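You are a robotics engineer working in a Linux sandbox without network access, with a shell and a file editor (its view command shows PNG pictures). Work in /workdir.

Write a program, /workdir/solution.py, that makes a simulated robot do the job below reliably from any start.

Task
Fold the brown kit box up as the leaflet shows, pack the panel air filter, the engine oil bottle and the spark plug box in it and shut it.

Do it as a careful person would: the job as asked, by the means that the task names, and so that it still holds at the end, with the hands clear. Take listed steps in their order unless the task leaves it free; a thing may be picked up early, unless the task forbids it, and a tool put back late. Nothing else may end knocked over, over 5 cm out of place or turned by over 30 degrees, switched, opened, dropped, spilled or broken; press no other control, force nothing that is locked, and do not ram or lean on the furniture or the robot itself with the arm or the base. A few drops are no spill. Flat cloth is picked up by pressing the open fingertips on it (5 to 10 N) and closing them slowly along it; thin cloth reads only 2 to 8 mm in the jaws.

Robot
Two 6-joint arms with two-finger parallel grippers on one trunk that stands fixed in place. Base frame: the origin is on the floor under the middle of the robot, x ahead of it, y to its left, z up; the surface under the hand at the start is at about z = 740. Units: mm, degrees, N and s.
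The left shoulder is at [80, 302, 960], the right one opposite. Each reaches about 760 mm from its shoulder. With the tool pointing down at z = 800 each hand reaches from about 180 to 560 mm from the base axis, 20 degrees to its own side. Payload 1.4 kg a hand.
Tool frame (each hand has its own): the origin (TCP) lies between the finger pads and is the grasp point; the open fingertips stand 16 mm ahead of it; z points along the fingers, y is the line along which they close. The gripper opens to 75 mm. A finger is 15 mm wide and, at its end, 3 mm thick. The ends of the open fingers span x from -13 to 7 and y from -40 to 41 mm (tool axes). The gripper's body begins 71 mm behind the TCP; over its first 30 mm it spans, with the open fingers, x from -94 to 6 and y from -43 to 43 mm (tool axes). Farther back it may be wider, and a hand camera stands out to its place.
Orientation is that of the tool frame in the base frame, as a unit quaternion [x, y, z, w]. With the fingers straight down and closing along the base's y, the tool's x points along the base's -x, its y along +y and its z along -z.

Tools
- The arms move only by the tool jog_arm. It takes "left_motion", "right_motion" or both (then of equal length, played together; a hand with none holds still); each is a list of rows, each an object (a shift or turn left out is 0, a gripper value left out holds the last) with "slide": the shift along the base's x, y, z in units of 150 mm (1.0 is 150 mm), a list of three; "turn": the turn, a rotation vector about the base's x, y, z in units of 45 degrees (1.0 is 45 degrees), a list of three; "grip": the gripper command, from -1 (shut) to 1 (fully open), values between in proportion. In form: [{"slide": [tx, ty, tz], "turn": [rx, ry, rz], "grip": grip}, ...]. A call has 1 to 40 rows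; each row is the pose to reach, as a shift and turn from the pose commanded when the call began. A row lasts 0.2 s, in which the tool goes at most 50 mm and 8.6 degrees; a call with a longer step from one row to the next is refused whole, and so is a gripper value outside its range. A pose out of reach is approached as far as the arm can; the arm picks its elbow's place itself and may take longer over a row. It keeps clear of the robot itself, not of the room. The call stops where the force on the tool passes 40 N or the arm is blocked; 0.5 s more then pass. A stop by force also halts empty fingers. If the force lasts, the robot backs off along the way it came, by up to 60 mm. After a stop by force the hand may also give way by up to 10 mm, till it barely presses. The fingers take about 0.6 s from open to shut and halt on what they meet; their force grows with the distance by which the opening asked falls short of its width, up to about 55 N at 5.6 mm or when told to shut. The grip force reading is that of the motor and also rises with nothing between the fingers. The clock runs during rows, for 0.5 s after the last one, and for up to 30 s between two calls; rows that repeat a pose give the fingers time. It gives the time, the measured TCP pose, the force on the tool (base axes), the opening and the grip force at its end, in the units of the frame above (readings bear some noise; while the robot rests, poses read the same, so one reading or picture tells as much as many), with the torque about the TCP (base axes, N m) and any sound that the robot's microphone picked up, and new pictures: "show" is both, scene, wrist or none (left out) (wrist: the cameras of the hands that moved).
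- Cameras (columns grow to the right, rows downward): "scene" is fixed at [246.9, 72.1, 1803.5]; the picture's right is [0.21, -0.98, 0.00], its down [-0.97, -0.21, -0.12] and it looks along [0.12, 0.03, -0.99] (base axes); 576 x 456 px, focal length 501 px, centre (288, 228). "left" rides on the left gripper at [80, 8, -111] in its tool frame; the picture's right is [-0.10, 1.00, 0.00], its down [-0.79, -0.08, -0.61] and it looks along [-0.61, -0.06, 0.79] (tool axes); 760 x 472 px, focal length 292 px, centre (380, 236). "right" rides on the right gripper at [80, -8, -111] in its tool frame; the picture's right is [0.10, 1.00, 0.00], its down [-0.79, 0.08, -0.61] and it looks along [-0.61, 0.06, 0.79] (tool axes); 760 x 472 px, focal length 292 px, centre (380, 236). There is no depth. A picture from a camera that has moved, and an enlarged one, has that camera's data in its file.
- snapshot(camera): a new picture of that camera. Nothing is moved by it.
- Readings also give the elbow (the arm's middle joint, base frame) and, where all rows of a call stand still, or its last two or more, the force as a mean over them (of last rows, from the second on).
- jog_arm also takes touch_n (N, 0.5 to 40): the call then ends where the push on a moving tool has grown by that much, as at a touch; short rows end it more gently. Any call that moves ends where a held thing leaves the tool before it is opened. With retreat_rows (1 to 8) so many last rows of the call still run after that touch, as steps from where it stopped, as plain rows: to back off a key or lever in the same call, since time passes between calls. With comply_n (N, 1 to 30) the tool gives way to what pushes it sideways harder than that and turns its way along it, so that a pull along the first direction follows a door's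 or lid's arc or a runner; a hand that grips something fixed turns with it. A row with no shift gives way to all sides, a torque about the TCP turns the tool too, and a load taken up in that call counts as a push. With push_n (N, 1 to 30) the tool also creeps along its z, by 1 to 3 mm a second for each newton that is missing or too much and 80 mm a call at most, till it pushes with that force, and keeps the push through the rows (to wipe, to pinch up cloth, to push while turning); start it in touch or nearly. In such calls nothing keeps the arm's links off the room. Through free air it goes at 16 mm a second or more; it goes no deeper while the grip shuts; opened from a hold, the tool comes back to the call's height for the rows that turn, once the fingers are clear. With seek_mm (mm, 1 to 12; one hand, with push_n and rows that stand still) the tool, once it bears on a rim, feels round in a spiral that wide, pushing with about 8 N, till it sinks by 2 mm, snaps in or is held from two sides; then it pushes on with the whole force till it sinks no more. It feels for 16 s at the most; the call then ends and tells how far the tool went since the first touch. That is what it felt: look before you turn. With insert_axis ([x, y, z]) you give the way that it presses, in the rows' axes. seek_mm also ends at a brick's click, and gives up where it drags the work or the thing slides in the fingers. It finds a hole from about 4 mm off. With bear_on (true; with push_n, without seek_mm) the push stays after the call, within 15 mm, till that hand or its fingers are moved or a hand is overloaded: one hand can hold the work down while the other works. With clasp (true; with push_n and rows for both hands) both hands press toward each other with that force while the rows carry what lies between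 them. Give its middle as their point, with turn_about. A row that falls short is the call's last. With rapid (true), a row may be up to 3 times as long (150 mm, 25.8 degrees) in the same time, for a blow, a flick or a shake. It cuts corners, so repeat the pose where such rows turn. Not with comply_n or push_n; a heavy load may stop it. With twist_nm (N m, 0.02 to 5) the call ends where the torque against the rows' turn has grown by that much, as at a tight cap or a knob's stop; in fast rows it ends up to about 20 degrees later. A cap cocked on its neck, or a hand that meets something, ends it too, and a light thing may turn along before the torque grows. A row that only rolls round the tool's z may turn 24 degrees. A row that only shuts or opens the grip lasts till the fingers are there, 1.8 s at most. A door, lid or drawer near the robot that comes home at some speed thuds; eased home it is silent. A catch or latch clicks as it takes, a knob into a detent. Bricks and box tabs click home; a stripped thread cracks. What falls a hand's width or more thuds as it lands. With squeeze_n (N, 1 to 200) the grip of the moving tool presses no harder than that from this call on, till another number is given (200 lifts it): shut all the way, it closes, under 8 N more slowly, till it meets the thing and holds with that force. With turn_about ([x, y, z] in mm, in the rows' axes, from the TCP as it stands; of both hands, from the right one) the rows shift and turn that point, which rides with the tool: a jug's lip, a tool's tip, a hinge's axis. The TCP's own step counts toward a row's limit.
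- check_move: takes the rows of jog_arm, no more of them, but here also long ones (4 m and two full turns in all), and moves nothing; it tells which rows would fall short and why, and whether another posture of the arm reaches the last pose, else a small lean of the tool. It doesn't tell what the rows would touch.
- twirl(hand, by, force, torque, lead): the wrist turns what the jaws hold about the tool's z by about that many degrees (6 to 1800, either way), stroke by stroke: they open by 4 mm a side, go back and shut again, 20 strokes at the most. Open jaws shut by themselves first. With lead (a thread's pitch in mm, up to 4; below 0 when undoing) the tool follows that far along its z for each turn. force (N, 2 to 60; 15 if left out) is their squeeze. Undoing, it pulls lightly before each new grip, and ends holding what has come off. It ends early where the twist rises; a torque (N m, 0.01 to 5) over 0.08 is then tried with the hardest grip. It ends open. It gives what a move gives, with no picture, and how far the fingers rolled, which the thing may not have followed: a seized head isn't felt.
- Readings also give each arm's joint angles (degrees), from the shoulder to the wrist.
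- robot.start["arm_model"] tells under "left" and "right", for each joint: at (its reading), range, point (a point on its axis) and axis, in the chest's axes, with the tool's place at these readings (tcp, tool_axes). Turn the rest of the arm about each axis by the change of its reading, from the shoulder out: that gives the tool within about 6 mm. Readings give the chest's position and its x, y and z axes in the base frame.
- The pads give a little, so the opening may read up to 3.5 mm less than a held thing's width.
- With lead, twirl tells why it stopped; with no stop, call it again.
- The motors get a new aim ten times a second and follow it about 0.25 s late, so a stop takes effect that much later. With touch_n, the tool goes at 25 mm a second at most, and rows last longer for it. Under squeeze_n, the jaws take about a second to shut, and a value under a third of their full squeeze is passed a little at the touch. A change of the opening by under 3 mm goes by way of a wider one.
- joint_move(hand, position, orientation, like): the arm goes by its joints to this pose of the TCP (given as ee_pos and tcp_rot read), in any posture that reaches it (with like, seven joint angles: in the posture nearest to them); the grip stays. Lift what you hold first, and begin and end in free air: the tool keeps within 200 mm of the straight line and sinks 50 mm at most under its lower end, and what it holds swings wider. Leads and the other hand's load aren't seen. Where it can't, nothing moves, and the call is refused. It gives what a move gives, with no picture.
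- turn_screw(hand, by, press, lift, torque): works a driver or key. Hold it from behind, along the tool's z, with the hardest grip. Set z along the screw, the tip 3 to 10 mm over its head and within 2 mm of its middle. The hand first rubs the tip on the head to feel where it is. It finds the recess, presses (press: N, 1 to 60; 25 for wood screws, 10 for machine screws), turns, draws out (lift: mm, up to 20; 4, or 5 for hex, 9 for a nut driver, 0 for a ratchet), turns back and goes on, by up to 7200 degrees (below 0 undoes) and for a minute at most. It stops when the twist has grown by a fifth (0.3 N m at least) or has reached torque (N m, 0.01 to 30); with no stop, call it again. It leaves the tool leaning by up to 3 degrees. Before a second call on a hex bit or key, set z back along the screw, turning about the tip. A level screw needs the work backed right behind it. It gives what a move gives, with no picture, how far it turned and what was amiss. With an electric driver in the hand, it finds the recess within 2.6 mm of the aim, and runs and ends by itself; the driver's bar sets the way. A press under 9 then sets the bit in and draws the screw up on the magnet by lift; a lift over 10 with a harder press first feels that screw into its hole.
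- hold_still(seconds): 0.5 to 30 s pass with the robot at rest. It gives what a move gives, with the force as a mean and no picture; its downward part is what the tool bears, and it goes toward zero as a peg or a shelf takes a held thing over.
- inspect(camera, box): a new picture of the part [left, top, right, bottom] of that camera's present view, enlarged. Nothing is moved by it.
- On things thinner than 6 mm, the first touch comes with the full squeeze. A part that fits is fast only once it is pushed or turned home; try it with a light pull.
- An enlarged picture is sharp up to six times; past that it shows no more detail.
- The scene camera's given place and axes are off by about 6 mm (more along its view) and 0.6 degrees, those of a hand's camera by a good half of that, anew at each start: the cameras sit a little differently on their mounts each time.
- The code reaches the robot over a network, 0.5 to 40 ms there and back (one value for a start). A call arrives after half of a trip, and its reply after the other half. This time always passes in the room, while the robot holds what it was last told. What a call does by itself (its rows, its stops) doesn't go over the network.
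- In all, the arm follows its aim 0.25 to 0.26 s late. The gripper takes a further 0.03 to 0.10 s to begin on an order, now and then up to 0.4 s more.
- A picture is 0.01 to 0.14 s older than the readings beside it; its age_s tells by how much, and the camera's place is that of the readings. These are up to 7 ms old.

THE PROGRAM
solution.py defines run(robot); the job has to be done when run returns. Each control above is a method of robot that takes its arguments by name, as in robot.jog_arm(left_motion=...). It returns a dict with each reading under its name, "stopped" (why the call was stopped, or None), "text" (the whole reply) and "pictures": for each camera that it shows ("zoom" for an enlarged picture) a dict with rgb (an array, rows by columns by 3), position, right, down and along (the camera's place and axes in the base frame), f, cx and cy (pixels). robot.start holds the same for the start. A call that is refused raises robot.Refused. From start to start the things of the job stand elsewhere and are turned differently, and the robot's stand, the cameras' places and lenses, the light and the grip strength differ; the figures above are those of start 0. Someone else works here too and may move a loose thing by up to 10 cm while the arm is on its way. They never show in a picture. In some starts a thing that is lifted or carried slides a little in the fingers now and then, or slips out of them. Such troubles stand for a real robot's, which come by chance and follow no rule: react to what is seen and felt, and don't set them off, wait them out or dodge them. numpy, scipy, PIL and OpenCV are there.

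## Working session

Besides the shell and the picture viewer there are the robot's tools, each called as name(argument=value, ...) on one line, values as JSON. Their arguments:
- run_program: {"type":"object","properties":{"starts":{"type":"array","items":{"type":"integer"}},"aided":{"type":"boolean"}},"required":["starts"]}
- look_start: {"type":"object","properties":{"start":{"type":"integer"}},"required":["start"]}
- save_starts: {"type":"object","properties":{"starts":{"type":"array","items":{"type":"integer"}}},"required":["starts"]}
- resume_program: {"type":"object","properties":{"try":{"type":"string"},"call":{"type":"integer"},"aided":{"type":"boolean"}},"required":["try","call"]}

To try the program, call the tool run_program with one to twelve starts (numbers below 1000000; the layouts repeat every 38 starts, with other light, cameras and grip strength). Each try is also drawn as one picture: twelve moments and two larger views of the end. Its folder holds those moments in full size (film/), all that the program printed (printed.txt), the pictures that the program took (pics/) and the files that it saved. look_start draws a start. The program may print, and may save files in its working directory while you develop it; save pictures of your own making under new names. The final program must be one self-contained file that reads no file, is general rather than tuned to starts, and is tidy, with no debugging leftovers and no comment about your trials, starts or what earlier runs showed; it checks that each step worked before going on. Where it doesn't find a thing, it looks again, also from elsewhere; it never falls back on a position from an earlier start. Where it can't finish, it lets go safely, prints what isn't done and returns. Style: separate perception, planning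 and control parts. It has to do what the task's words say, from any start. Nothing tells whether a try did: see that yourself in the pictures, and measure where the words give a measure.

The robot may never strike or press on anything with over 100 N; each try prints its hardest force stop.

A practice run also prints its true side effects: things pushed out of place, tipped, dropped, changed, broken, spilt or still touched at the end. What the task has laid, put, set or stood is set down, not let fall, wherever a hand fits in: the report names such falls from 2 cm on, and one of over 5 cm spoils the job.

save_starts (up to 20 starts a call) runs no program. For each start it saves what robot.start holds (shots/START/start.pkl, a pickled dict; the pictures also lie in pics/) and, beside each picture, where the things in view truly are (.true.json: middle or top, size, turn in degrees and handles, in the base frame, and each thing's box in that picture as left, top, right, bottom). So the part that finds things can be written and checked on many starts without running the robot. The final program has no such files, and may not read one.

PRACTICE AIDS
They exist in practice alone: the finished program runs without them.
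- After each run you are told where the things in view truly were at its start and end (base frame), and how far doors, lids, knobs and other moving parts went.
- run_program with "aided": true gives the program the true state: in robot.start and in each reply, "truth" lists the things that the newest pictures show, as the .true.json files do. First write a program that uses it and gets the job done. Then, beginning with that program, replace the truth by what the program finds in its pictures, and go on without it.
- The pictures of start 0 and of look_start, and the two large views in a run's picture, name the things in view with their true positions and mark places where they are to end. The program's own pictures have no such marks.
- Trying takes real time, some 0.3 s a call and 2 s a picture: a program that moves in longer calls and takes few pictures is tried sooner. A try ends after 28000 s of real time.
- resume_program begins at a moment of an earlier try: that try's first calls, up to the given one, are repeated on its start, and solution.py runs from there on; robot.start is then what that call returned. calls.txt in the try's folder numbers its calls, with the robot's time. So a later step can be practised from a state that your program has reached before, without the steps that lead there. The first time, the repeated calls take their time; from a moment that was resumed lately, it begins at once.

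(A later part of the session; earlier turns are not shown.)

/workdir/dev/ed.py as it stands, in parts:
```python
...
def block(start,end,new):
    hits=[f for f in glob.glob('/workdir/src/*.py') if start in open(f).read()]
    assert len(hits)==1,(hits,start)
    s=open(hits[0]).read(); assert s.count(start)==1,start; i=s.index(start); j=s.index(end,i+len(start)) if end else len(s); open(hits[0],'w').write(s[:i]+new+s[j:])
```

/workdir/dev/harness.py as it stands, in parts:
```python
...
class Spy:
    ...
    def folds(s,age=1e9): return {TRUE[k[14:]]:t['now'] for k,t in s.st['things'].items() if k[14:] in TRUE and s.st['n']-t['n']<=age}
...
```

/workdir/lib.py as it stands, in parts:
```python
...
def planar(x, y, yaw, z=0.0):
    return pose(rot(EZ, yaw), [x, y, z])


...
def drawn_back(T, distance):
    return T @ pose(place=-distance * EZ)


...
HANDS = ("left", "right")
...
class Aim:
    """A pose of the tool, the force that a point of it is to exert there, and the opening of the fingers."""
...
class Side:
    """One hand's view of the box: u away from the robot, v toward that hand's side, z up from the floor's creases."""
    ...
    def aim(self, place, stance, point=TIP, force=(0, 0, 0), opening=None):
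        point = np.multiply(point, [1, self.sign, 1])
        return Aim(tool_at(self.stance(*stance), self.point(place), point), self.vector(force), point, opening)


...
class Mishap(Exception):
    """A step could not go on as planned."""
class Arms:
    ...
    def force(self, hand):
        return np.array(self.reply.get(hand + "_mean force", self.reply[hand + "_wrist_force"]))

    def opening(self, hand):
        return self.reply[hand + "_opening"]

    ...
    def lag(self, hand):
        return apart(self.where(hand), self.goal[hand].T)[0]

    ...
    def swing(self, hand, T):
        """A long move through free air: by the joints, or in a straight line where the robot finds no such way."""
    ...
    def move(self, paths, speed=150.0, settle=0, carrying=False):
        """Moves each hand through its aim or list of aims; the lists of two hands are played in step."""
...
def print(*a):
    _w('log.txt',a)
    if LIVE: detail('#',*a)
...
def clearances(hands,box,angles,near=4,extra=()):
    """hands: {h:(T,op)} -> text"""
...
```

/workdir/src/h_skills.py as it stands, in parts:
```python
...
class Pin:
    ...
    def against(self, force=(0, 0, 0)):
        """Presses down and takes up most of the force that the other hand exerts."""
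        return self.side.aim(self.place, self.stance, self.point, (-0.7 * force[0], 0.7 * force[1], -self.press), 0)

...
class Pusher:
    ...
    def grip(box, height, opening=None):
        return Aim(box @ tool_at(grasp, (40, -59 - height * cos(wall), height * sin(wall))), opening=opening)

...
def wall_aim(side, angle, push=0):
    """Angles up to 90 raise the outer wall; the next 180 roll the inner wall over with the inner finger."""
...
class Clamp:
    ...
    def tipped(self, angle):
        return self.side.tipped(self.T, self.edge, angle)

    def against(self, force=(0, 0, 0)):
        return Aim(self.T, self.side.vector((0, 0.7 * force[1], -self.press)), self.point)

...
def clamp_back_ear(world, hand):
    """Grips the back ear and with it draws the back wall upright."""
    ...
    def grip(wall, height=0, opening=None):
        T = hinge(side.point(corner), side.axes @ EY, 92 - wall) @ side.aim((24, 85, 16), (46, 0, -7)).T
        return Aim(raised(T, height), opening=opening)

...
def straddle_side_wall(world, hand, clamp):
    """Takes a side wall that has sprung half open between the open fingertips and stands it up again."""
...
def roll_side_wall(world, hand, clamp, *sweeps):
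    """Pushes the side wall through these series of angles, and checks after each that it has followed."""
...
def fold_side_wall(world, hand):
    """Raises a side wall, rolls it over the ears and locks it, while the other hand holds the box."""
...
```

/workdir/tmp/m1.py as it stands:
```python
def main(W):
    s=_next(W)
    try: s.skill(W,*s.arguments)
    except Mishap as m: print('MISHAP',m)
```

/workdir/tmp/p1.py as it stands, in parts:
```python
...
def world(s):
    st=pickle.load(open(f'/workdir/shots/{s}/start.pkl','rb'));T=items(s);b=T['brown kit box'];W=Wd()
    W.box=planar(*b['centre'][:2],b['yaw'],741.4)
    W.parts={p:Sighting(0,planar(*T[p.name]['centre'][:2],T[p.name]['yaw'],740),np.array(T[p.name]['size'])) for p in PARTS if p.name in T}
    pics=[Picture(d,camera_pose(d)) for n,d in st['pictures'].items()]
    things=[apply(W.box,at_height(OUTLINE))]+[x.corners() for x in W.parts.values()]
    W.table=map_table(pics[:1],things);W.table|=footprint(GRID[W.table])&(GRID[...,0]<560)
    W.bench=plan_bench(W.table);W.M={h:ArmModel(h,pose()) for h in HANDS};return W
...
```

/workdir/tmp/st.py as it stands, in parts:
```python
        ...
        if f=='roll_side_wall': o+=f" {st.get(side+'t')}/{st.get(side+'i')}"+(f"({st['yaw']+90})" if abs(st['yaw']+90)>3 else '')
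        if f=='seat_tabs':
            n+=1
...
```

```bash
cd /workdir; ./ed <<'E'
block('def straddle_side_wall(world, hand, clamp):','def seat_tabs' if False else 'def roll_side_wall(','''def refold_side_wall(world, hand, clamp):
    """Stands up a side wall that has sprung half open, and slides the parted fingers down over its rim."""
    arms, side = world.arms, Side(world.box, hand)

    def astride(z, lean, opening, out=0):
        return Aim(side.tipped(side.aim((0, 96, z), (34, lean), (0, opening / 2, 16)).T, 93.2, out), opening=opening)

    path = [astride(42, 22, 44, out) for out in np.linspace(100 - world.folds[hand + " outer"], 0, 5)]
    arms.swing(hand, drawn_back(path[0].T, 70))
    arms.move({hand: Aim(drawn_back(path[0].T, 40), opening=44), clamp.hand: clamp.against()}, settle=2)
    arms.move({hand: path}, speed=80)
    for stage in ((52, 34, 22), (50, 10, 22), (42, 0, 22), (34, 0, 22), (30, 0, 16)):
        arms.move({hand: astride(*stage)}, speed=60)
        if arms.lag(hand) > 18:
            raise Mishap("the side wall doesn't give way")


''')
block('def roll_side_wall(','# =====================================================================================================' if False else 'def fold_side_wall(','''def roll_side_wall(world, hand, clamp):
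    """Pushes the side wall up and over in sweeps, and checks after each that it has followed."""
    side = Side(world.box, hand)
    for angles in (range(15, 106, 15), (122, 135), (150, 165), (180, 195), (210,), (225, 240), (250, 260)):
        pushes = np.interp(angles, (15, 30, 90, 110, 180, 230), (0, 1.5, 1.5, 2.5, 3.5, 0))
        world.arms.move({hand: [wall_aim(side, angle, push) for angle, push in zip(angles, pushes)],
                         clamp.hand: [clamp.against(force) for force in map(arc_force, angles, pushes)]}, speed=80)
        if world.arms.lag(hand) > 14:
            raise Mishap("the side wall doesn't give way")


''')
sub('''        straddle_side_wall(world, hand, clamp)''','''        refold_side_wall(world, hand, clamp)''')
sub('''        roll_side_wall(world, hand, clamp, range(15, 106, 15), (122, 135), (150, 165), (180, 195))
    roll_side_wall(world, hand, clamp, (210,), (225, 240), (250, 260))
''','''        roll_side_wall(world, hand, clamp)
''')
sub('''grip(87.5).T, 215, corner, 6)''','''grip(87.5).T, 215, (59, 40, 0), 7)''')
E
./mk 'USE_TRUTH=False;RESUME=("090_start7",414)' tmp/m1.py; for r in 087_start6 090_start37 090_start5; do grep -B11 -m2 "click" runs/$r/detail.txt | grep seat_tabs | sed 's/ r\[.*o2\.[0-9]//; s/seat_tabs//' | awk '{a[NR]=$0} END{for(i=1;i<=NR;i++) if(a[i]~/t=/) print a[i]}' | sed 's/l\[[^ ]* 9[0-3] [12][0-9]\]F[^o]*o8.[0-9] r/r/' | cut -c1-90 | tr '\n' ';'; echo; done; ls runs/090_start7/pics | sed -n 1,400p | grep -A3 "^28[89]"
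```

```text
359  l[4 91 18]F[5 -1 -18]o9.0 Li=103 Lt=77;362  l[0 89 32]F[-1 0 0]o8.8 Li=105 Lt=75;392  r[5 86 31]F[0 0 0]o8.5 Rt=69 Ri=111;
332  l[10 84 32]F[-3 1 2]o9.0 LFe=90 RBe=103 Lt=70 LBe=90 Li=110 y=-7;335  l[14 91 29]F[4 0 -10]o9.0 RBe=101 Lt=79 Li=101 yaw=-86;370  l[6 93 20]F[2 -2 -10]o9.0 r[3 83 30]F[-1 0 -2]o13.2 Rt=74 Ri=97;371  l[6 92 20]F[2 -2 -10]o9.0 r[2 87 34]F[0 1 5]o8.6 Rt=69 Ri=111 y=3;
308  l[5 85 30]F[-1 1 -1]o8.6 Li=110 Lt=70 LBe=90;340  r[4 86 31]F[0 0 -3]o8.6 Ri=111 Rt=69;343  r[3 90 28]F[6 -3 -14]o8.8 Ri=104 Rt=76;
```

resume_program(try="090_start7", call=414, aided=true)

```text
start 7: the program ran to its end; ended at 633 s after 37 calls; force stops 3, the hardest at 43 N; side effects: none; picture: runs/091_start7/film.png
truly, at the start (base frame, mm): brown kit box middle [501.0, -46.0, 741.0], turned 132.0 degrees; panel air filter middle [500.0, 211.0, 750.0], turned -121.0 degrees; brown kit box inside top [498.0, -49.0, 743.0], turned 132.0 degrees; engine oil bottle middle [520.0, -410.0, 752.0], turned 129.0 degrees; spark plug box middle [371.0, 252.0, 752.0], turned -92.0 degrees; brown kit box right lid wing middle [302.0, -88.0, 741.0], turned to 0.0 degrees (shut 90.0, open 0.0); brown kit box lid middle [372.0, -163.0, 741.0], turned to -0.0 degrees (shut 90.0, open 0.0); brown kit box right inner wall middle [376.0, 92.0, 741.0], turned to 0.0 degrees (shut 90.0, open 0.0); brown kit box tuck flap middle [311.0, -219.0, 741.0], turned to -0.0 degrees (shut 90.0, open 0.0); brown kit box right wall top middle [397.0, 69.0, 741.0], turned to 0.0 degrees (shut 90.0, open 0.0); brown kit box right back ear middle [359.0, -18.0, 741.0], turned to 0.0 degrees (shut 90.0, open 0.0); brown kit box back wall middle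 [436.0, -105.0, 741.0], turned to -0.0 degrees (shut 90.0, open 0.0); brown kit box right outer wall middle [419.0, 45.0, 741.0], turned to -0.0 degrees (shut 90.0, open 0.0); brown kit box right front ear middle [487.0, 98.0, 741.0], turned to -0.0 degrees (shut 90.0, open 0.0); brown kit box left lid wing middle [441.0, -241.0, 741.0], turned to 0.0 degrees (shut 90.0, open 0.0); brown kit box left back ear middle [515.0, -190.0, 741.0], turned to 0.0 degrees (shut 90.0, open 0.0)
truly, at the end (base frame, mm): brown kit box middle [432.0, -4.0, 741.0], turned -87.0 degrees; panel air filter middle [586.0, 267.0, 750.0], turned 177.0 degrees; brown kit box inside top [436.0, -4.0, 743.0], turned -87.0 degrees; engine oil bottle middle [503.0, -523.0, 752.0], turned 167.0 degrees; spark plug box middle [414.0, 456.0, 752.0], turned -168.0 degrees; brown kit box right front ear middle [400.0, -92.0, 772.0], turned to 98.9 degrees (shut 90.0, open 0.0); brown kit box left inner wall middle [425.0, 102.0, 808.0], turned to 72.5 degrees (shut 90.0, open 0.0); brown kit box right back ear middle [476.0, -88.0, 774.0], turned to 97.4 degrees (shut 90.0, open 0.0); brown kit box right lid wing middle [523.0, -102.0, 855.0], turned to 0.1 degrees (shut 90.0, open 0.0); brown kit box left wall top middle [424.0, 126.0, 790.0], turned to 25.7 degrees (shut 90.0, open 0.0); brown kit box right outer wall middle [439.0, -126.0, 742.0], turned to 0.8 degrees (shut 90.0, open 0.0); brown kit box left front ear middle [390.0, 78.0, 772.0], turned to 101.6 degrees (shut 90.0, open 0.0); brown kit box front wall middle [369.0, -8.0, 770.0], turned to 83.2 degrees (shut 90.0, open 0.0); brown kit box left lid wing middle [511.0, 104.0, 855.0], turned to -0.5 degrees (shut 90.0, open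 0.0); brown kit box lid middle [517.0, 1.0, 854.0], turned to -1.7 degrees (shut 90.0, open 0.0); brown kit box left outer wall middle [425.0, 107.0, 764.0], turned to 51.4 degrees (shut 90.0, open 0.0)
truly, parts that move: brown kit box right lid wing turns from 90 (shut) to 0 (open) degrees: 0 at the start, 0 to 0.2 on the way, 0.1 at the end; brown kit box lid turns from 90 (shut) to 0 (open) degrees: -0 at the start, -26.6 to 53.2 on the way, -1.7 at the end; brown kit box right inner wall turns from 90 (shut) to 0 (open) degrees: 0 at the start, 0 to 0.4 on the way, 0.3 at the end; brown kit box tuck flap turns from 90 (shut) to 0 (open) degrees: -0 at the start, -1.2 to 6.4 on the way, -0.9 at the end; brown kit box right wall top turns from 90 (shut) to 0 (open) degrees: 0 at the start, 0 to 0.6 on the way, 0.5 at the end; brown kit box right back ear turns from 90 (shut) to 0 (open) degrees: 0 at the start, -7 to 172 on the way, 97.4 at the end; brown kit box back wall turns from 90 (shut) to 0 (open) degrees: -0 at the start, -0 to 139.1 on the way, 77.7 at the end; brown kit box right outer wall turns from 90 (shut) to 0 (open) degrees: -0 at the start, -0 to 2.2 on the way, 0.8 at the end
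```

```bash
cd /workdir; cut -c1-150 runs/091_start7/detail.txt | sed -n 5,50p
```

```text
419 clamp_back_ear r[27 83 19]F[-2 1 -1]o1.9 
420 refold_side_wall SW l[-38 173 69]F[1 0 2]o0.0 r[27 83 19]F[-1 1 -2]o1.9 Lt=22
421 refold_side_wall l[-23 149 60]F[0 0 -2]o43.9 r[26 86 19]F[-2 1 -7]o1.9 B=86 x=430
422 refold_side_wall l[1 78 50]F[0 -1 0]o43.9 r[26 86 19]F[0 1 -6]o1.9 Lo=85 Lt=29 Li=81
423 refold_side_wall l[-3 90 55]F[-1 -1 0]o22.3 r[26 86 19]F[-1 1 -7]o1.9 RBe=100 Lo=82 Lt=32 Li=90 x=428 y=-7 yaw=-84
424 refold_side_wall l[0 86 52]F[3 -2 -2]o22.1 r[26 86 19]F[-2 1 -7]o1.9 Lo=86 Lt=38 Li=94
425 refold_side_wall l[2 84 43]F[2 -2 -2]o22.1 r[26 86 19]F[-2 2 -8]o1.9 Lo=88 Lt=44 Li=104
426 refold_side_wall l[3 83 36]F[0 0 -2]o22.1 r[26 86 19]F[-1 0 -9]o1.9 Lt=46 Li=109
427 refold_side_wall l[4 86 33]F[1 1 -3]o15.6 r[26 87 19]F[0 1 -8]o1.9 Lo=90 LFe=90 Lt=50 Li=117
428 seat_tabs l[6 88 32]F[1 0 -2]o8.2 r[26 87 19]F[0 1 -8]o1.9 Lt=56 Li=123
429 seat_tabs l[5 89 34]F[-5 6 6]o8.2 r[26 86 19]F[0 1 -11]o1.9 
430 seat_tabs l[4 89 34]F[-4 5 5]o8.4 r[26 86 19]F[0 1 -9]o1.9 Lt=58 Li=121
431 seat_tabs l[5 90 20]F[8 -3 -18]o8.6 r[25 86 19]F[2 1 -9]o1.9 Lt=60 Li=119
432 seat_tabs l[-2 88 12]F[2 0 -6]o19.7 r[25 86 19]F[1 1 -8]o1.9 Lt=53 Li=117
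433 seat_tabs l[0 85 32]F[-2 1 4]o19.9 r[25 86 19]F[0 0 -8]o1.9 RBe=98 Lt=48 Li=114 y=-5 yaw=-86
434 seat_tabs l[0 89 32]F[-2 2 0]o8.2 r[25 87 19]F[2 0 -9]o1.9 Lt=57 Li=122
435 seat_tabs l[1 89 32]F[-3 2 0]o8.2 r[25 87 19]F[1 0 -8]o1.9 
436 seat_tabs l[1 89 32]F[-3 3 0]o8.2 r[25 87 19]F[1 0 -9]o1.9 
 STOP 437 stopped in row 8 (left hand): the force on the tool passed its limit at 43 N (the readings are from after the 
437 seat_tabs l[2 90 28]F[4 -2 -14]o8.4 r[28 86 21]F[1 1 -2]o1.9 Lt=60 Li=120 x=431
438 seat_tabs l[-1 88 24]F[0 0 -5]o20.4 r[28 86 21]F[0 0 -2]o1.9 Lt=53 Li=115
439 seat_tabs l[-1 87 31]F[-1 2 0]o20.4 r[28 86 21]F[2 1 -1]o1.9 Lt=49 Li=112
440 seat_tabs l[-2 90 31]F[0 0 0]o8.2 r[28 86 21]F[1 0 -2]o1.9 Lt=57 Li=122
441 seat_tabs l[-1 90 31]F[0 0 0]o8.2 r[28 86 21]F[0 1 -2]o1.9 
442 seat_tabs l[-2 90 31]F[-2 2 0]o8.2 r[28 86 21]F[1 0 -2]o1.9 
 STOP 443 stopped in row 7 (left hand): the force on the tool passed its limit at 42 N (the readings are from after the 
443 seat_tabs l[-1 90 27]F[3 -3 -16]o8.4 r[28 86 22]F[-1 0 1]o1.9 Lt=60 Li=120 x=433
444 seat_tabs l[1 88 30]F[0 0 0]o20.4 r[28 86 22]F[0 0 0]o1.9 Lt=52 Li=113 yaw=-88
445 seat_tabs l[3 88 33]F[-3 3 0]o20.4 r[28 86 21]F[0 0 -1]o1.9 RBe=96 LBe=89 Lt=49 Li=111 x=435 y=-3
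446 seat_tabs l[2 93 75]F[3 -2 -1]o19.7 r[29 84 22]F[0 1 0]o1.9 RBe=99 RFe=99 Lo=59 Lt=27 Li=77 x=431 yaw=-86
447 press_rim l[-29 124 131]F[-2 2 1]o0.0 r[28 85 21]F[0 0 0]o1.9 Li=73 y=-5
448 leave l[-29 124 130]F[-2 1 1]o0.0 r[28 85 21]F[1 -1 -2]o1.9 RBe=97
449 leave l[-29 124 130]F[-2 1 0]o0.0 r[27 85 20]F[0 0 -1]o36.0 B=78 LFe=102
450 leave l[-29 125 130]F[-1 2 0]o0.0 r[-2 82 95]F[-2 2 1]o36.0 Lo=51
# end call 450 clock 633 real 133
```

```bash
cd /workdir; ./ed <<'E'
block('def refold_side_wall(world, hand, clamp):','def roll_side_wall(','''def refold_side_wall(world, hand, clamp):
    """Stands up a side wall that has sprung half open, creases its rim with one pad and slides the fingers over it."""
    arms, side = world.arms, Side(world.box, hand)

    def astride(z, lean, opening, press=0):
        return side.aim((0, 95, z), (34 - 0.3 * lean, lean), (0, opening / 2, 16), (0, 0, -press), opening)

    path = [side.tipped(astride(42, 22, 44).T, 93.2, out) for out in np.linspace(100 - world.folds[hand + " outer"], 0, 5)]
    arms.swing(hand, drawn_back(path[0], 70))
    arms.move({hand: Aim(drawn_back(path[0], 40), opening=44), clamp.hand: clamp.against()}, settle=2)
    arms.move({hand: path + [astride(42, 55, 36)]}, speed=80)
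    creasing = ((46, 55, 22), (42, 55, 20, 8), (38, 55, 20, 26), (38, 55, 20, 26), (42, 55, 22))
    arms.move({hand: [astride(*stage) for stage in creasing]}, speed=60)
    arms.move({hand: [astride(*stage) for stage in ((42, 22, 44), (34, 0, 40), (30, 0, 28), (30, 0, 16))]}, speed=60)


''')
E
cat > tmp/e4.py <<'E'
import sys;sys.path.insert(0,'/workdir')
from lib import *
import builtins
B=planar(425,0,-90,741.4)
for h in HANDS:
  s=Side(B,h)
  for z,lean,op in ((42,22,44),(42,40,40),(42,55,36),(38,55,20)):
    T=s.aim((0,95,z),(34-.3*lean,lean),(0,op/2,16)).T
    builtins.print(lean,clearances({h:(T,op)},B,{'front':85,'back':87,h+' outer':90,h+' rim':40,h+' inner':80,**{f'{a} {b} ear':100 for a in HANDS for b in('front','back')}},near=8))
E
python3 tmp/e4.py; ./mk 'USE_TRUTH=False;RESUME=("090_start7",414);SPLIT="refold"' tmp/m1.py
```

```text
22 l:Lo(f+0=-1 f+1=5) l:Lt(f+0=7 f+1=7)
40 l:Lw(f-3=3 body=5) l:Lo(f+0=-1)
55 l:Lw(f-3=1 body=6) l:Lo(f+0=-1)
55 l:Lw(f-3=7) l:Lo(f+0=-1 f-0=2 f-1=4) l:Lt(f-0=-1 f-1=2) l:Li(f-0=-1 f-1=4)
22 r:Ro(f-0=-1 f-1=5) r:Rt(f-0=7 f-1=7)
40 r:Rw(f+3=3 body=4) r:Ro(f-0=-1)
55 r:Rw(f+3=1 body=6) r:Ro(f-0=-1)
55 r:Rw(f+3=7) r:Ro(f+0=2 f+1=4 f-0=-1) r:Rt(f+0=-1 f+1=2) r:Ri(f+0=-1 f+1=4)
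```

resume_program(try="090_start7", call=414, aided=true)

```text
start 7: the program ran to its end; ended at 641 s after 46 calls; force stops 2, the hardest at 43 N; side effects: none; picture: runs/092_start7/film.png
truly, at the start (base frame, mm): brown kit box middle [501.0, -46.0, 741.0], turned 132.0 degrees; panel air filter middle [500.0, 211.0, 750.0], turned -121.0 degrees; brown kit box inside top [498.0, -49.0, 743.0], turned 132.0 degrees; engine oil bottle middle [520.0, -410.0, 752.0], turned 129.0 degrees; spark plug box middle [371.0, 252.0, 752.0], turned -92.0 degrees; brown kit box right lid wing middle [302.0, -88.0, 741.0], turned to 0.0 degrees (shut 90.0, open 0.0); brown kit box lid middle [372.0, -163.0, 741.0], turned to -0.0 degrees (shut 90.0, open 0.0); brown kit box right inner wall middle [376.0, 92.0, 741.0], turned to 0.0 degrees (shut 90.0, open 0.0); brown kit box tuck flap middle [311.0, -219.0, 741.0], turned to -0.0 degrees (shut 90.0, open 0.0); brown kit box right wall top middle [397.0, 69.0, 741.0], turned to 0.0 degrees (shut 90.0, open 0.0); brown kit box right back ear middle [359.0, -18.0, 741.0], turned to 0.0 degrees (shut 90.0, open 0.0); brown kit box back wall middle [436.0, -105.0, 741.0], turned to -0.0 degrees (shut 90.0, open 0.0); brown kit box right outer wall middle [419.0, 45.0, 741.0], turned to -0.0 degrees (shut 90.0, open 0.0); brown kit box right front ear middle [487.0, 98.0, 741.0], turned to -0.0 degrees (shut 90.0, open 0.0); brown kit box left lid wing middle [441.0, -241.0, 741.0], turned to 0.0 degrees (shut 90.0, open 0.0); brown kit box left back ear middle [515.0, -190.0, 741.0], turned to 0.0 degrees (shut 90.0, open 0.0)
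truly, at the end (base frame, mm): brown kit box middle [432.0, -4.0, 741.0], turned -87.0 degrees; panel air filter middle [586.0, 267.0, 750.0], turned 177.0 degrees; brown kit box inside top [436.0, -3.0, 743.0], turned -87.0 degrees; engine oil bottle middle [503.0, -523.0, 752.0], turned 167.0 degrees; spark plug box middle [414.0, 456.0, 752.0], turned -168.0 degrees; brown kit box right front ear middle [401.0, -91.0, 772.0], turned to 99.5 degrees (shut 90.0, open 0.0); brown kit box left inner wall middle [426.0, 103.0, 808.0], turned to 72.3 degrees (shut 90.0, open 0.0); brown kit box right back ear middle [477.0, -88.0, 774.0], turned to 97.2 degrees (shut 90.0, open 0.0); brown kit box right lid wing middle [524.0, -102.0, 855.0], turned to 0.1 degrees (shut 90.0, open 0.0); brown kit box left wall top middle [424.0, 127.0, 790.0], turned to 25.5 degrees (shut 90.0, open 0.0); brown kit box right outer wall middle [439.0, -126.0, 742.0], turned to 0.8 degrees (shut 90.0, open 0.0); brown kit box left front ear middle [390.0, 79.0, 772.0], turned to 101.6 degrees (shut 90.0, open 0.0); brown kit box front wall middle [370.0, -7.0, 770.0], turned to 83.2 degrees (shut 90.0, open 0.0); brown kit box left outer wall middle [426.0, 108.0, 764.0], turned to 51.3 degrees (shut 90.0, open 0.0); brown kit box left lid wing middle [512.0, 105.0, 855.0], turned to -1.5 degrees (shut 90.0, open 0.0); brown kit box lid middle [518.0, 2.0, 854.0], turned to -2.1 degrees (shut 90.0, open 0.0)
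truly, parts that move: brown kit box right lid wing turns from 90 (shut) to 0 (open) degrees: 0 at the start, 0 to 0.1 on the way, 0.1 at the end; brown kit box lid turns from 90 (shut) to 0 (open) degrees: -0 at the start, -2.1 to -0 on the way, -2.1 at the end; brown kit box right inner wall turns from 90 (shut) to 0 (open) degrees: 0 at the start, 0 to 0.3 on the way, 0.3 at the end; brown kit box tuck flap turns from 90 (shut) to 0 (open) degrees: -0 at the start, -0.9 to -0 on the way, -0.9 at the end; brown kit box right wall top turns from 90 (shut) to 0 (open) degrees: 0 at the start, 0 to 0.5 on the way, 0.5 at the end; brown kit box right back ear turns from 90 (shut) to 0 (open) degrees: 0 at the start, 0 to 100 on the way, 97.2 at the end; brown kit box back wall turns from 90 (shut) to 0 (open) degrees: -0 at the start, -0 to 91 on the way, 77.6 at the end; brown kit box right outer wall turns from 90 (shut) to 0 (open) degrees: -0 at the start, -0 to 0.9 on the way, 0.8 at the end
```

```bash
cd /workdir; ./sd 092_start7 426 470 r | cut -c1-130
```

```text
426 refsw l[0 77 49]F[2 -3 -2]o43.9 Lo=87 Lt=29 Li=79
427 refsw l[-1 87 53]F[0 -1 -2]o36.2 RBe=99 Lw=-2 Lt=23 Li=70 x=428 y=-5 yaw=-85
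428 refsw l[-1 90 52]F[2 -2 -2]o20.2 Lt=32 Li=92
429 refsw l[-2 92 46]F[2 -3 -10]o21.6 Lo=84 Lt=38 Li=94
430 refsw l[-9 94 36]F[1 -5 -27]o22.1 Lt=42 Li=90
431 refsw l[-9 94 36]F[1 -4 -27]o22.1 
432 refsw l[-2 89 50]F[1 -2 0]o21.1 Lt=25 Li=102 y=-9
433 refsw l[0 76 50]F[0 0 2]o44.2 Lw=0 Lo=80 Lt=30 Li=83
434 refsw l[2 74 35]F[2 -3 -2]o39.1 Lo=86 Lt=38 Li=100
435 refsw l[3 79 31]F[-2 3 0]o26.4 Lo=88 Lt=45 Li=109
436 refsw l[2 83 31]F[1 1 1]o19.0 Lo=90 LFe=90 Lt=48 Li=118
437 seat_tabs l[2 86 31]F[-1 1 1]o8.2 Lt=56 Li=123
438 seat_tabs l[3 88 32]F[-3 3 1]o8.2 y=-7
439 seat_tabs l[2 89 32]F[-3 4 1]o8.4 Lt=58 Li=121
440 seat_tabs l[3 89 18]F[4 -1 -19]o8.6 Lt=60 Li=119
441 seat_tabs l[-4 87 12]F[1 1 -6]o19.7 Lt=54 Li=117
442 seat_tabs l[1 86 32]F[0 1 3]o19.7 Lt=48 Li=114
443 seat_tabs l[1 90 32]F[-2 2 0]o8.2 Lt=57 Li=122
444 seat_tabs l[0 89 32]F[-2 2 0]o8.2 
445 seat_tabs l[0 89 32]F[-2 2 0]o8.2 
 STOP 446 stopped in row 7 (left hand): the force on the tool passed its limit at 43 N (the readings are from after the 
446 seat_tabs l[2 89 28]F[2 -1 -13]o8.4 Lt=59 Li=120 x=431 yaw=-87
447 seat_tabs l[-2 88 22]F[2 0 -4]o20.4 Lt=53 Li=116
448 seat_tabs l[1 87 31]F[-1 1 0]o20.4 RBe=96 B=88 Lt=48 Li=113 x=433 y=-4
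449 seat_tabs l[-1 90 30]F[-1 0 0]o8.2 Lt=56 Li=123
450 seat_tabs l[-1 90 31]F[0 1 1]o8.2 
451 seat_tabs l[-1 90 31]F[0 1 1]o8.2 
 STOP 452 stopped in row 7 (left hand): the force on the tool passed its limit at 43 N (the readings are from after the 
452 seat_tabs l[-1 90 26]F[5 -1 -17]o8.4 Lt=59 Li=120
453 seat_tabs l[-4 89 20]F[2 0 -6]o20.4 Lt=53 Li=116
454 seat_tabs l[-2 87 31]F[0 0 3]o20.4 B=91 Lt=49 Li=113 z=745 tilt=3
455 seat_tabs l[-1 88 76]F[3 -2 0]o19.9 RBe=98 B=88 RFe=100 Lw=-2 Lo=62 Lt=27 Li=76 x=431 z=743 tilt=1
456 press_rim l[-31 119 129]F[1 0 2]o0.0 Li=72
# end call 459 clock 641 real 134
```

```bash
cd /workdir; ./ed <<'E'
block('def refold_side_wall(world, hand, clamp):','def roll_side_wall(','''def refold_side_wall(world, hand, clamp):
    """Stands up a side wall that has sprung half open, and slides the parted fingers down over its rim."""
    arms, side = world.arms, Side(world.box, hand)

    def astride(z, lean, opening, out=0):
        return Aim(side.tipped(side.aim((0, 95, z), (34, lean), (0, opening / 2, 16)).T, 93.2, out), opening=opening)

    path = [astride(42, 22, 44, out) for out in np.linspace(100 - world.folds[hand + " outer"], 0, 5)]
    arms.swing(hand, drawn_back(path[0].T, 70))
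    arms.move({hand: Aim(drawn_back(path[0].T, 40), opening=44), clamp.hand: clamp.against()}, settle=2)
    arms.move({hand: path}, speed=80)
    for stage in ((52, 30, 24), (50, 10, 22), (42, 0, 22), (34, 0, 22), (30, 0, 16)):
        arms.move({hand: astride(*stage)}, speed=60)
        if arms.lag(hand) > 18:
            raise Mishap("the side wall doesn't give way")


''')
E
./mk 'USE_TRUTH=False;RESUME=("090_start7",329)' tmp/m1.py
```

```text
(no output)
```

resume_program(try="090_start7", call=329, aided=true)

```text
start 7: the program ran to its end; ended at 494 s after 37 calls; force stops 2, the hardest at 42 N; side effects: none; picture: runs/093_start7/film.png
truly, at the start (base frame, mm): brown kit box middle [501.0, -46.0, 741.0], turned 132.0 degrees; panel air filter middle [500.0, 211.0, 750.0], turned -121.0 degrees; brown kit box inside top [498.0, -49.0, 743.0], turned 132.0 degrees; engine oil bottle middle [520.0, -410.0, 752.0], turned 129.0 degrees; spark plug box middle [371.0, 252.0, 752.0], turned -92.0 degrees; brown kit box right lid wing middle [302.0, -88.0, 741.0], turned to 0.0 degrees (shut 90.0, open 0.0); brown kit box lid middle [372.0, -163.0, 741.0], turned to -0.0 degrees (shut 90.0, open 0.0); brown kit box right inner wall middle [376.0, 92.0, 741.0], turned to 0.0 degrees (shut 90.0, open 0.0); brown kit box tuck flap middle [311.0, -219.0, 741.0], turned to -0.0 degrees (shut 90.0, open 0.0); brown kit box right wall top middle [397.0, 69.0, 741.0], turned to 0.0 degrees (shut 90.0, open 0.0); brown kit box right back ear middle [359.0, -18.0, 741.0], turned to 0.0 degrees (shut 90.0, open 0.0); brown kit box back wall middle [436.0, -105.0, 741.0], turned to -0.0 degrees (shut 90.0, open 0.0); brown kit box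 right outer wall middle [419.0, 45.0, 741.0], turned to -0.0 degrees (shut 90.0, open 0.0); brown kit box right front ear middle [487.0, 98.0, 741.0], turned to -0.0 degrees (shut 90.0, open 0.0); brown kit box left lid wing middle [441.0, -241.0, 741.0], turned to 0.0 degrees (shut 90.0, open 0.0); brown kit box left back ear middle [515.0, -190.0, 741.0], turned to 0.0 degrees (shut 90.0, open 0.0)
truly, at the end (base frame, mm): brown kit box middle [430.0, 6.0, 741.0], turned -88.0 degrees; panel air filter middle [586.0, 267.0, 750.0], turned 177.0 degrees; brown kit box inside top [434.0, 7.0, 743.0], turned -88.0 degrees; engine oil bottle middle [503.0, -523.0, 752.0], turned 167.0 degrees; spark plug box middle [414.0, 456.0, 752.0], turned -168.0 degrees; brown kit box right front ear middle [397.0, -80.0, 772.0], turned to 100.6 degrees (shut 90.0, open 0.0); brown kit box right back ear middle [473.0, -79.0, 774.0], turned to 97.3 degrees (shut 90.0, open 0.0); brown kit box left inner wall middle [426.0, 109.0, 803.0], turned to 69.0 degrees (shut 90.0, open 0.0); brown kit box right lid wing middle [519.0, -94.0, 855.0], turned to 0.1 degrees (shut 90.0, open 0.0); brown kit box left wall top middle [425.0, 136.0, 790.0], turned to 40.7 degrees (shut 90.0, open 0.0); brown kit box right outer wall middle [435.0, -116.0, 742.0], turned to 0.8 degrees (shut 90.0, open 0.0); brown kit box left front ear middle [390.0, 89.0, 772.0], turned to 101.7 degrees (shut 90.0, open 0.0); brown kit box front wall middle [368.0, 4.0, 770.0], turned to 83.2 degrees (shut 90.0, open 0.0); brown kit box left outer wall middle [426.0, 118.0, 764.0], turned to 51.3 degrees (shut 90.0, open 0.0); brown kit box right wall top middle [436.0, -148.0, 742.0], turned to 0.6 degrees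 (shut 90.0, open 0.0); brown kit box lid middle [514.0, 10.0, 854.0], turned to -1.1 degrees (shut 90.0, open 0.0)
truly, parts that move: brown kit box right lid wing turns from 90 (shut) to 0 (open) degrees: 0 at the start, 0 to 0.2 on the way, 0.1 at the end; brown kit box lid turns from 90 (shut) to 0 (open) degrees: -0 at the start, -26.6 to 53.2 on the way, -1.1 at the end; brown kit box right inner wall turns from 90 (shut) to 0 (open) degrees: 0 at the start, 0 to 0.4 on the way, 0.4 at the end; brown kit box tuck flap turns from 90 (shut) to 0 (open) degrees: -0 at the start, -1.2 to 6.4 on the way, -1 at the end; brown kit box right wall top turns from 90 (shut) to 0 (open) degrees: 0 at the start, 0 to 0.6 on the way, 0.6 at the end; brown kit box right back ear turns from 90 (shut) to 0 (open) degrees: 0 at the start, -7 to 172 on the way, 97.3 at the end; brown kit box back wall turns from 90 (shut) to 0 (open) degrees: -0 at the start, -0 to 139.1 on the way, 77.8 at the end; brown kit box right outer wall turns from 90 (shut) to 0 (open) degrees: -0 at the start, -0 to 2.2 on the way, 0.8 at the end
```

```bash
cd /workdir; ./sd 093_start7 333 370 r | cut -c1-130; ls runs/090_start7/pics | grep "^2[89]"
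```

```text
333 clamp_back_ear B=92
334 clamp_back_ear 
335 refsw SW l[-39 168 73]F[0 -1 -2]o0.0 
336 refsw l[-22 146 63]F[1 -1 -2]o44.4 B=87
337 refsw l[-1 78 49]F[3 -2 -1]o44.6 Lo=83 Lt=41
338 refsw l[-3 88 55]F[-2 0 2]o24.0 RBe=99 LBe=98 LFe=92 Lt=45 Li=76 x=428 y=4
339 refsw l[-2 86 52]F[0 1 -2]o22.3 LBe=93 Lo=85 LFe=89 Lt=51 Li=83
340 refsw l[0 83 44]F[3 -2 -2]o22.3 LBe=91 Lo=88 Lt=57 Li=92
341 refsw l[1 83 37]F[-1 0 -3]o22.3 Lt=59 Li=96
342 refsw l[2 86 32]F[0 0 -4]o15.8 Lt=64 Li=105
343 seat_tabs l[1 87 32]F[0 0 -5]o8.4 Lo=90 Lt=66 Li=114
344 seat_tabs l[2 87 33]F[-5 6 5]o8.4 yaw=-86
345 seat_tabs l[1 86 33]F[-2 2 4]o8.6 
346 seat_tabs l[3 88 20]F[11 -2 -24]o8.9 
347 seat_tabs l[-3 88 12]F[3 0 -6]o19.7 Li=108
348 seat_tabs l[0 85 33]F[0 1 2]o19.9 Lt=59 Li=102
349 seat_tabs l[0 88 33]F[-2 1 0]o8.4 Lt=65 Li=115
350 seat_tabs l[0 87 33]F[-2 0 0]o8.4 
351 seat_tabs l[0 87 34]F[-1 1 0]o8.6 
352 seat_tabs l[0 90 19]F[13 -2 -29]o8.6 Lt=67 Li=113
353 seat_tabs l[-5 91 9]F[1 1 -5]o19.7 Li=110
354 seat_tabs l[0 87 32]F[0 1 2]o19.7 RBe=97 Lt=60 Li=103 x=430 yaw=-88
355 seat_tabs l[0 90 32]F[-1 2 1]o8.4 Lt=65 Li=115
356 seat_tabs l[0 89 32]F[0 1 1]o8.4 
357 seat_tabs l[0 88 33]F[-1 1 1]o8.4 
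 STOP 358 stopped in row 7 (left hand): the force on the tool passed its limit at 42 N (the readings are from after the 
358 seat_tabs l[2 89 29]F[5 -3 -14]o8.4 x=432
359 seat_tabs l[3 87 31]F[1 0 0]o20.6 Lt=62 Li=103 y=6
360 seat_tabs l[1 87 32]F[-1 1 2]o20.6 Li=101
361 seat_tabs l[-4 93 73]F[3 -1 0]o20.4 Lo=52 Lt=41 Li=69 x=429
362 press_rim l[-35 124 127]F[-2 2 2]o0.0 
# end call 365 clock 494 real 93
292_zoom.json
292_zoom.png
293_zoom.json
293_zoom.png
294_zoom.json
294_zoom.png
```

```bash
cd /workdir; cat > tmp/m2.py <<'E'
def main(W):
    A=W.arms;h='left';side=Side(W.box,h);A.clicks=0
    def say(t):
        f=W.robot.folds();print(t,*[f"{k}={f[n]:.1f}" for k,n in (('F','front'),('B','back'),('o',h+' outer'),('t',h+' rim'),('i',h+' inner'),('Fe',h+' front ear'),('Be',h+' back ear'))],'op',A.opening(h),'Fz',A.force(h)[2],A.clicks)
    def grip(z,pull=0,op=None): return side.aim((0,89,z),(34,0),force=(0,0,-pull),opening=op)
    clamp=clamp_back_ear(W,'right');refold_side_wall(W,h,clamp);say('rolled')
    for sq in (8,14,20,28):
        A.grip(h,0,sq);say(f'pinch {sq}')
        with contextlib.suppress(Mishap): A.move({h:[grip(28,sq*.4),grip(16,sq*.7),grip(16,4)]},speed=50)
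        say(' stroke')
        if A.clicks: break
        A.grip(h,14);say(' open')
        A.move({h:grip(32)});say(' up')
E
./mk 'USE_TRUTH=False;RESUME=("090_start7",329)' tmp/m2.py
```

```text
(no output)
```

resume_program(try="090_start7", call=329, aided=true)

```text
start 7: the program ran to its end; ended at 484 s after 30 calls; force stops 1, the hardest at 40 N; side effects: kit box right back ear is still touched; kit box left side is still touched; kit box left inner is still touched; picture: runs/094_start7/film.png
truly, at the start (base frame, mm): brown kit box middle [501.0, -46.0, 741.0], turned 132.0 degrees; panel air filter middle [500.0, 211.0, 750.0], turned -121.0 degrees; brown kit box inside top [498.0, -49.0, 743.0], turned 132.0 degrees; engine oil bottle middle [520.0, -410.0, 752.0], turned 129.0 degrees; spark plug box middle [371.0, 252.0, 752.0], turned -92.0 degrees; brown kit box right lid wing middle [302.0, -88.0, 741.0], turned to 0.0 degrees (shut 90.0, open 0.0); brown kit box lid middle [372.0, -163.0, 741.0], turned to -0.0 degrees (shut 90.0, open 0.0); brown kit box right inner wall middle [376.0, 92.0, 741.0], turned to 0.0 degrees (shut 90.0, open 0.0); brown kit box tuck flap middle [311.0, -219.0, 741.0], turned to -0.0 degrees (shut 90.0, open 0.0); brown kit box right wall top middle [397.0, 69.0, 741.0], turned to 0.0 degrees (shut 90.0, open 0.0); brown kit box right back ear middle [359.0, -18.0, 741.0], turned to 0.0 degrees (shut 90.0, open 0.0); brown kit box back wall middle [436.0, -105.0, 741.0], turned to -0.0 degrees (shut 90.0, open 0.0); brown kit box right outer wall middle [419.0, 45.0, 741.0], turned to -0.0 degrees (shut 90.0, open 0.0); brown kit box right front ear middle [487.0, 98.0, 741.0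], turned to -0.0 degrees (shut 90.0, open 0.0); brown kit box left lid wing middle [441.0, -241.0, 741.0], turned to 0.0 degrees (shut 90.0, open 0.0); brown kit box left back ear middle [515.0, -190.0, 741.0], turned to 0.0 degrees (shut 90.0, open 0.0)
truly, at the end (base frame, mm): brown kit box middle [433.0, 9.0, 742.0], turned -90.0 degrees; panel air filter middle [586.0, 267.0, 750.0], turned 177.0 degrees; engine oil bottle middle [503.0, -523.0, 752.0], turned 167.0 degrees; spark plug box middle [414.0, 456.0, 752.0], turned -168.0 degrees; brown kit box left front ear middle [396.0, 99.0, 773.0], turned to 89.5 degrees (shut 90.0, open 0.0); brown kit box right back ear middle [468.0, -78.0, 770.0], turned to 95.4 degrees (shut 90.0, open 0.0); brown kit box left inner wall middle [432.0, 93.0, 775.0], turned to 109.6 degrees (shut 90.0, open 0.0); brown kit box left outer wall middle [432.0, 102.0, 772.0], turned to 89.6 degrees (shut 90.0, open 0.0); brown kit box left wall top middle [432.0, 99.0, 802.0], turned to 63.1 degrees (shut 90.0, open 0.0); brown kit box right outer wall middle [434.0, -114.0, 742.0], turned to 0.6 degrees (shut 90.0, open 0.0); brown kit box right front ear middle [397.0, -77.0, 772.0], turned to 100.7 degrees (shut 90.0, open 0.0); brown kit box right wall top middle [434.0, -146.0, 742.0], turned to 0.6 degrees (shut 90.0, open 0.0); brown kit box back wall middle [493.0, 9.0, 771.0], turned to 87.6 degrees (shut 90.0, open 0.0); brown kit box front wall middle [371.0, 8.0, 771.0], turned to 82.8 degrees (shut 90.0, open 0.0); brown kit box right lid wing middle [499.0, -95.0, 858.0], turned to 0.1 degrees (shut 90.0, open 0.0); brown kit box right inner wall middle [435.0, -178.0, 743.0], turned to 0.4 degrees (shut 90.0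, open 0.0)
truly, parts that move: brown kit box right lid wing turns from 90 (shut) to 0 (open) degrees: 0 at the start, 0 to 0.1 on the way, 0.1 at the end; brown kit box lid turns from 90 (shut) to 0 (open) degrees: -0 at the start, -1.2 to -0 on the way, -1.1 at the end; brown kit box right inner wall turns from 90 (shut) to 0 (open) degrees: 0 at the start, 0 to 0.4 on the way, 0.4 at the end; brown kit box tuck flap turns from 90 (shut) to 0 (open) degrees: -0 at the start, -1 to -0 on the way, -1 at the end; brown kit box right wall top turns from 90 (shut) to 0 (open) degrees: 0 at the start, 0 to 0.6 on the way, 0.6 at the end; brown kit box right back ear turns from 90 (shut) to 0 (open) degrees: 0 at the start, 0 to 99 on the way, 95.4 at the end; brown kit box back wall turns from 90 (shut) to 0 (open) degrees: -0 at the start, -0 to 92.2 on the way, 87.6 at the end; brown kit box right outer wall turns from 90 (shut) to 0 (open) degrees: -0 at the start, -0 to 0.8 on the way, 0.6 at the end
```

```bash
cd /workdir; cat runs/094_start7/log.txt
```

```text
rolled F=83.1 B=87.6 o=89.7 t=63.0 i=104.5 Fe=89.5 Be=89.6 op 16.3 Fz 1.5 0
pinch 8 F=83.1 B=87.5 o=90.3 t=71.7 i=108.4 Fe=89.9 Be=89.8 op 9.1 Fz 1.46 0
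 stroke F=83.1 B=87.4 o=90.2 t=72.2 i=108.0 Fe=89.8 Be=89.8 op 9.1 Fz 21.2 0
 open F=83.1 B=87.4 o=89.8 t=68.3 i=108.7 Fe=89.5 Be=89.5 op 14.4 Fz 6.61 0
 up F=83.1 B=89.1 o=89.5 t=63.0 i=108.6 Fe=89.5 Be=89.5 op 14.4 Fz -3.4 0
pinch 14 F=83.1 B=88.9 o=90.2 t=65.8 i=114.1 Fe=89.7 Be=89.7 op 9.1 Fz -2.95 0
 stroke F=83.1 B=87.4 o=90.1 t=67.6 i=112.4 Fe=89.6 Be=89.6 op 9.1 Fz 10.3 0
 open F=83.1 B=87.4 o=89.7 t=65.7 i=108.8 Fe=89.5 Be=89.5 op 14.2 Fz 3.73 0
 up F=83.1 B=91.0 o=89.6 t=62.4 i=109.9 Fe=89.5 Be=89.5 op 14.4 Fz -3.3 0
pinch 20 F=83.1 B=90.8 o=90.2 t=65.2 i=114.7 Fe=89.8 Be=89.8 op 8.4 Fz -2.5 0
 stroke F=83.1 B=87.5 o=90.4 t=63.6 i=116.1 Fe=90.0 Be=89.9 op 8.4 Fz 16.2 0
 open F=83.1 B=87.5 o=89.6 t=64.0 i=109.3 Fe=89.5 Be=89.5 op 14.4 Fz 5.07 0
 up F=83.1 B=87.5 o=89.6 t=62.5 i=109.9 Fe=89.5 Be=89.5 op 13.9 Fz -2.1 0
pinch 28 F=83.1 B=87.6 o=90.3 t=64.3 i=115.5 Fe=89.8 Be=89.8 op 8.6 Fz -0.3 0
 stroke F=83.1 B=87.4 o=90.4 t=65.6 i=114.2 Fe=90.0 Be=90.0 op 8.6 Fz 27.1 0
 NOTE 357 left hand out of reach, approached as far as the arm can row 1 (row 1: the arm can't take that pose from this posture; short by 0.0 mm and 3.0 degr
 open F=83.1 B=87.5 o=89.7 t=64.5 i=109.7 Fe=89.5 Be=89.5 op 13.9 Fz 0.53 0
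 up F=82.8 B=87.6 o=89.6 t=63.1 i=109.6 Fe=89.5 Be=89.5 op 13.9 Fz -1.9 0
end call 358 clock 484 real 75
```

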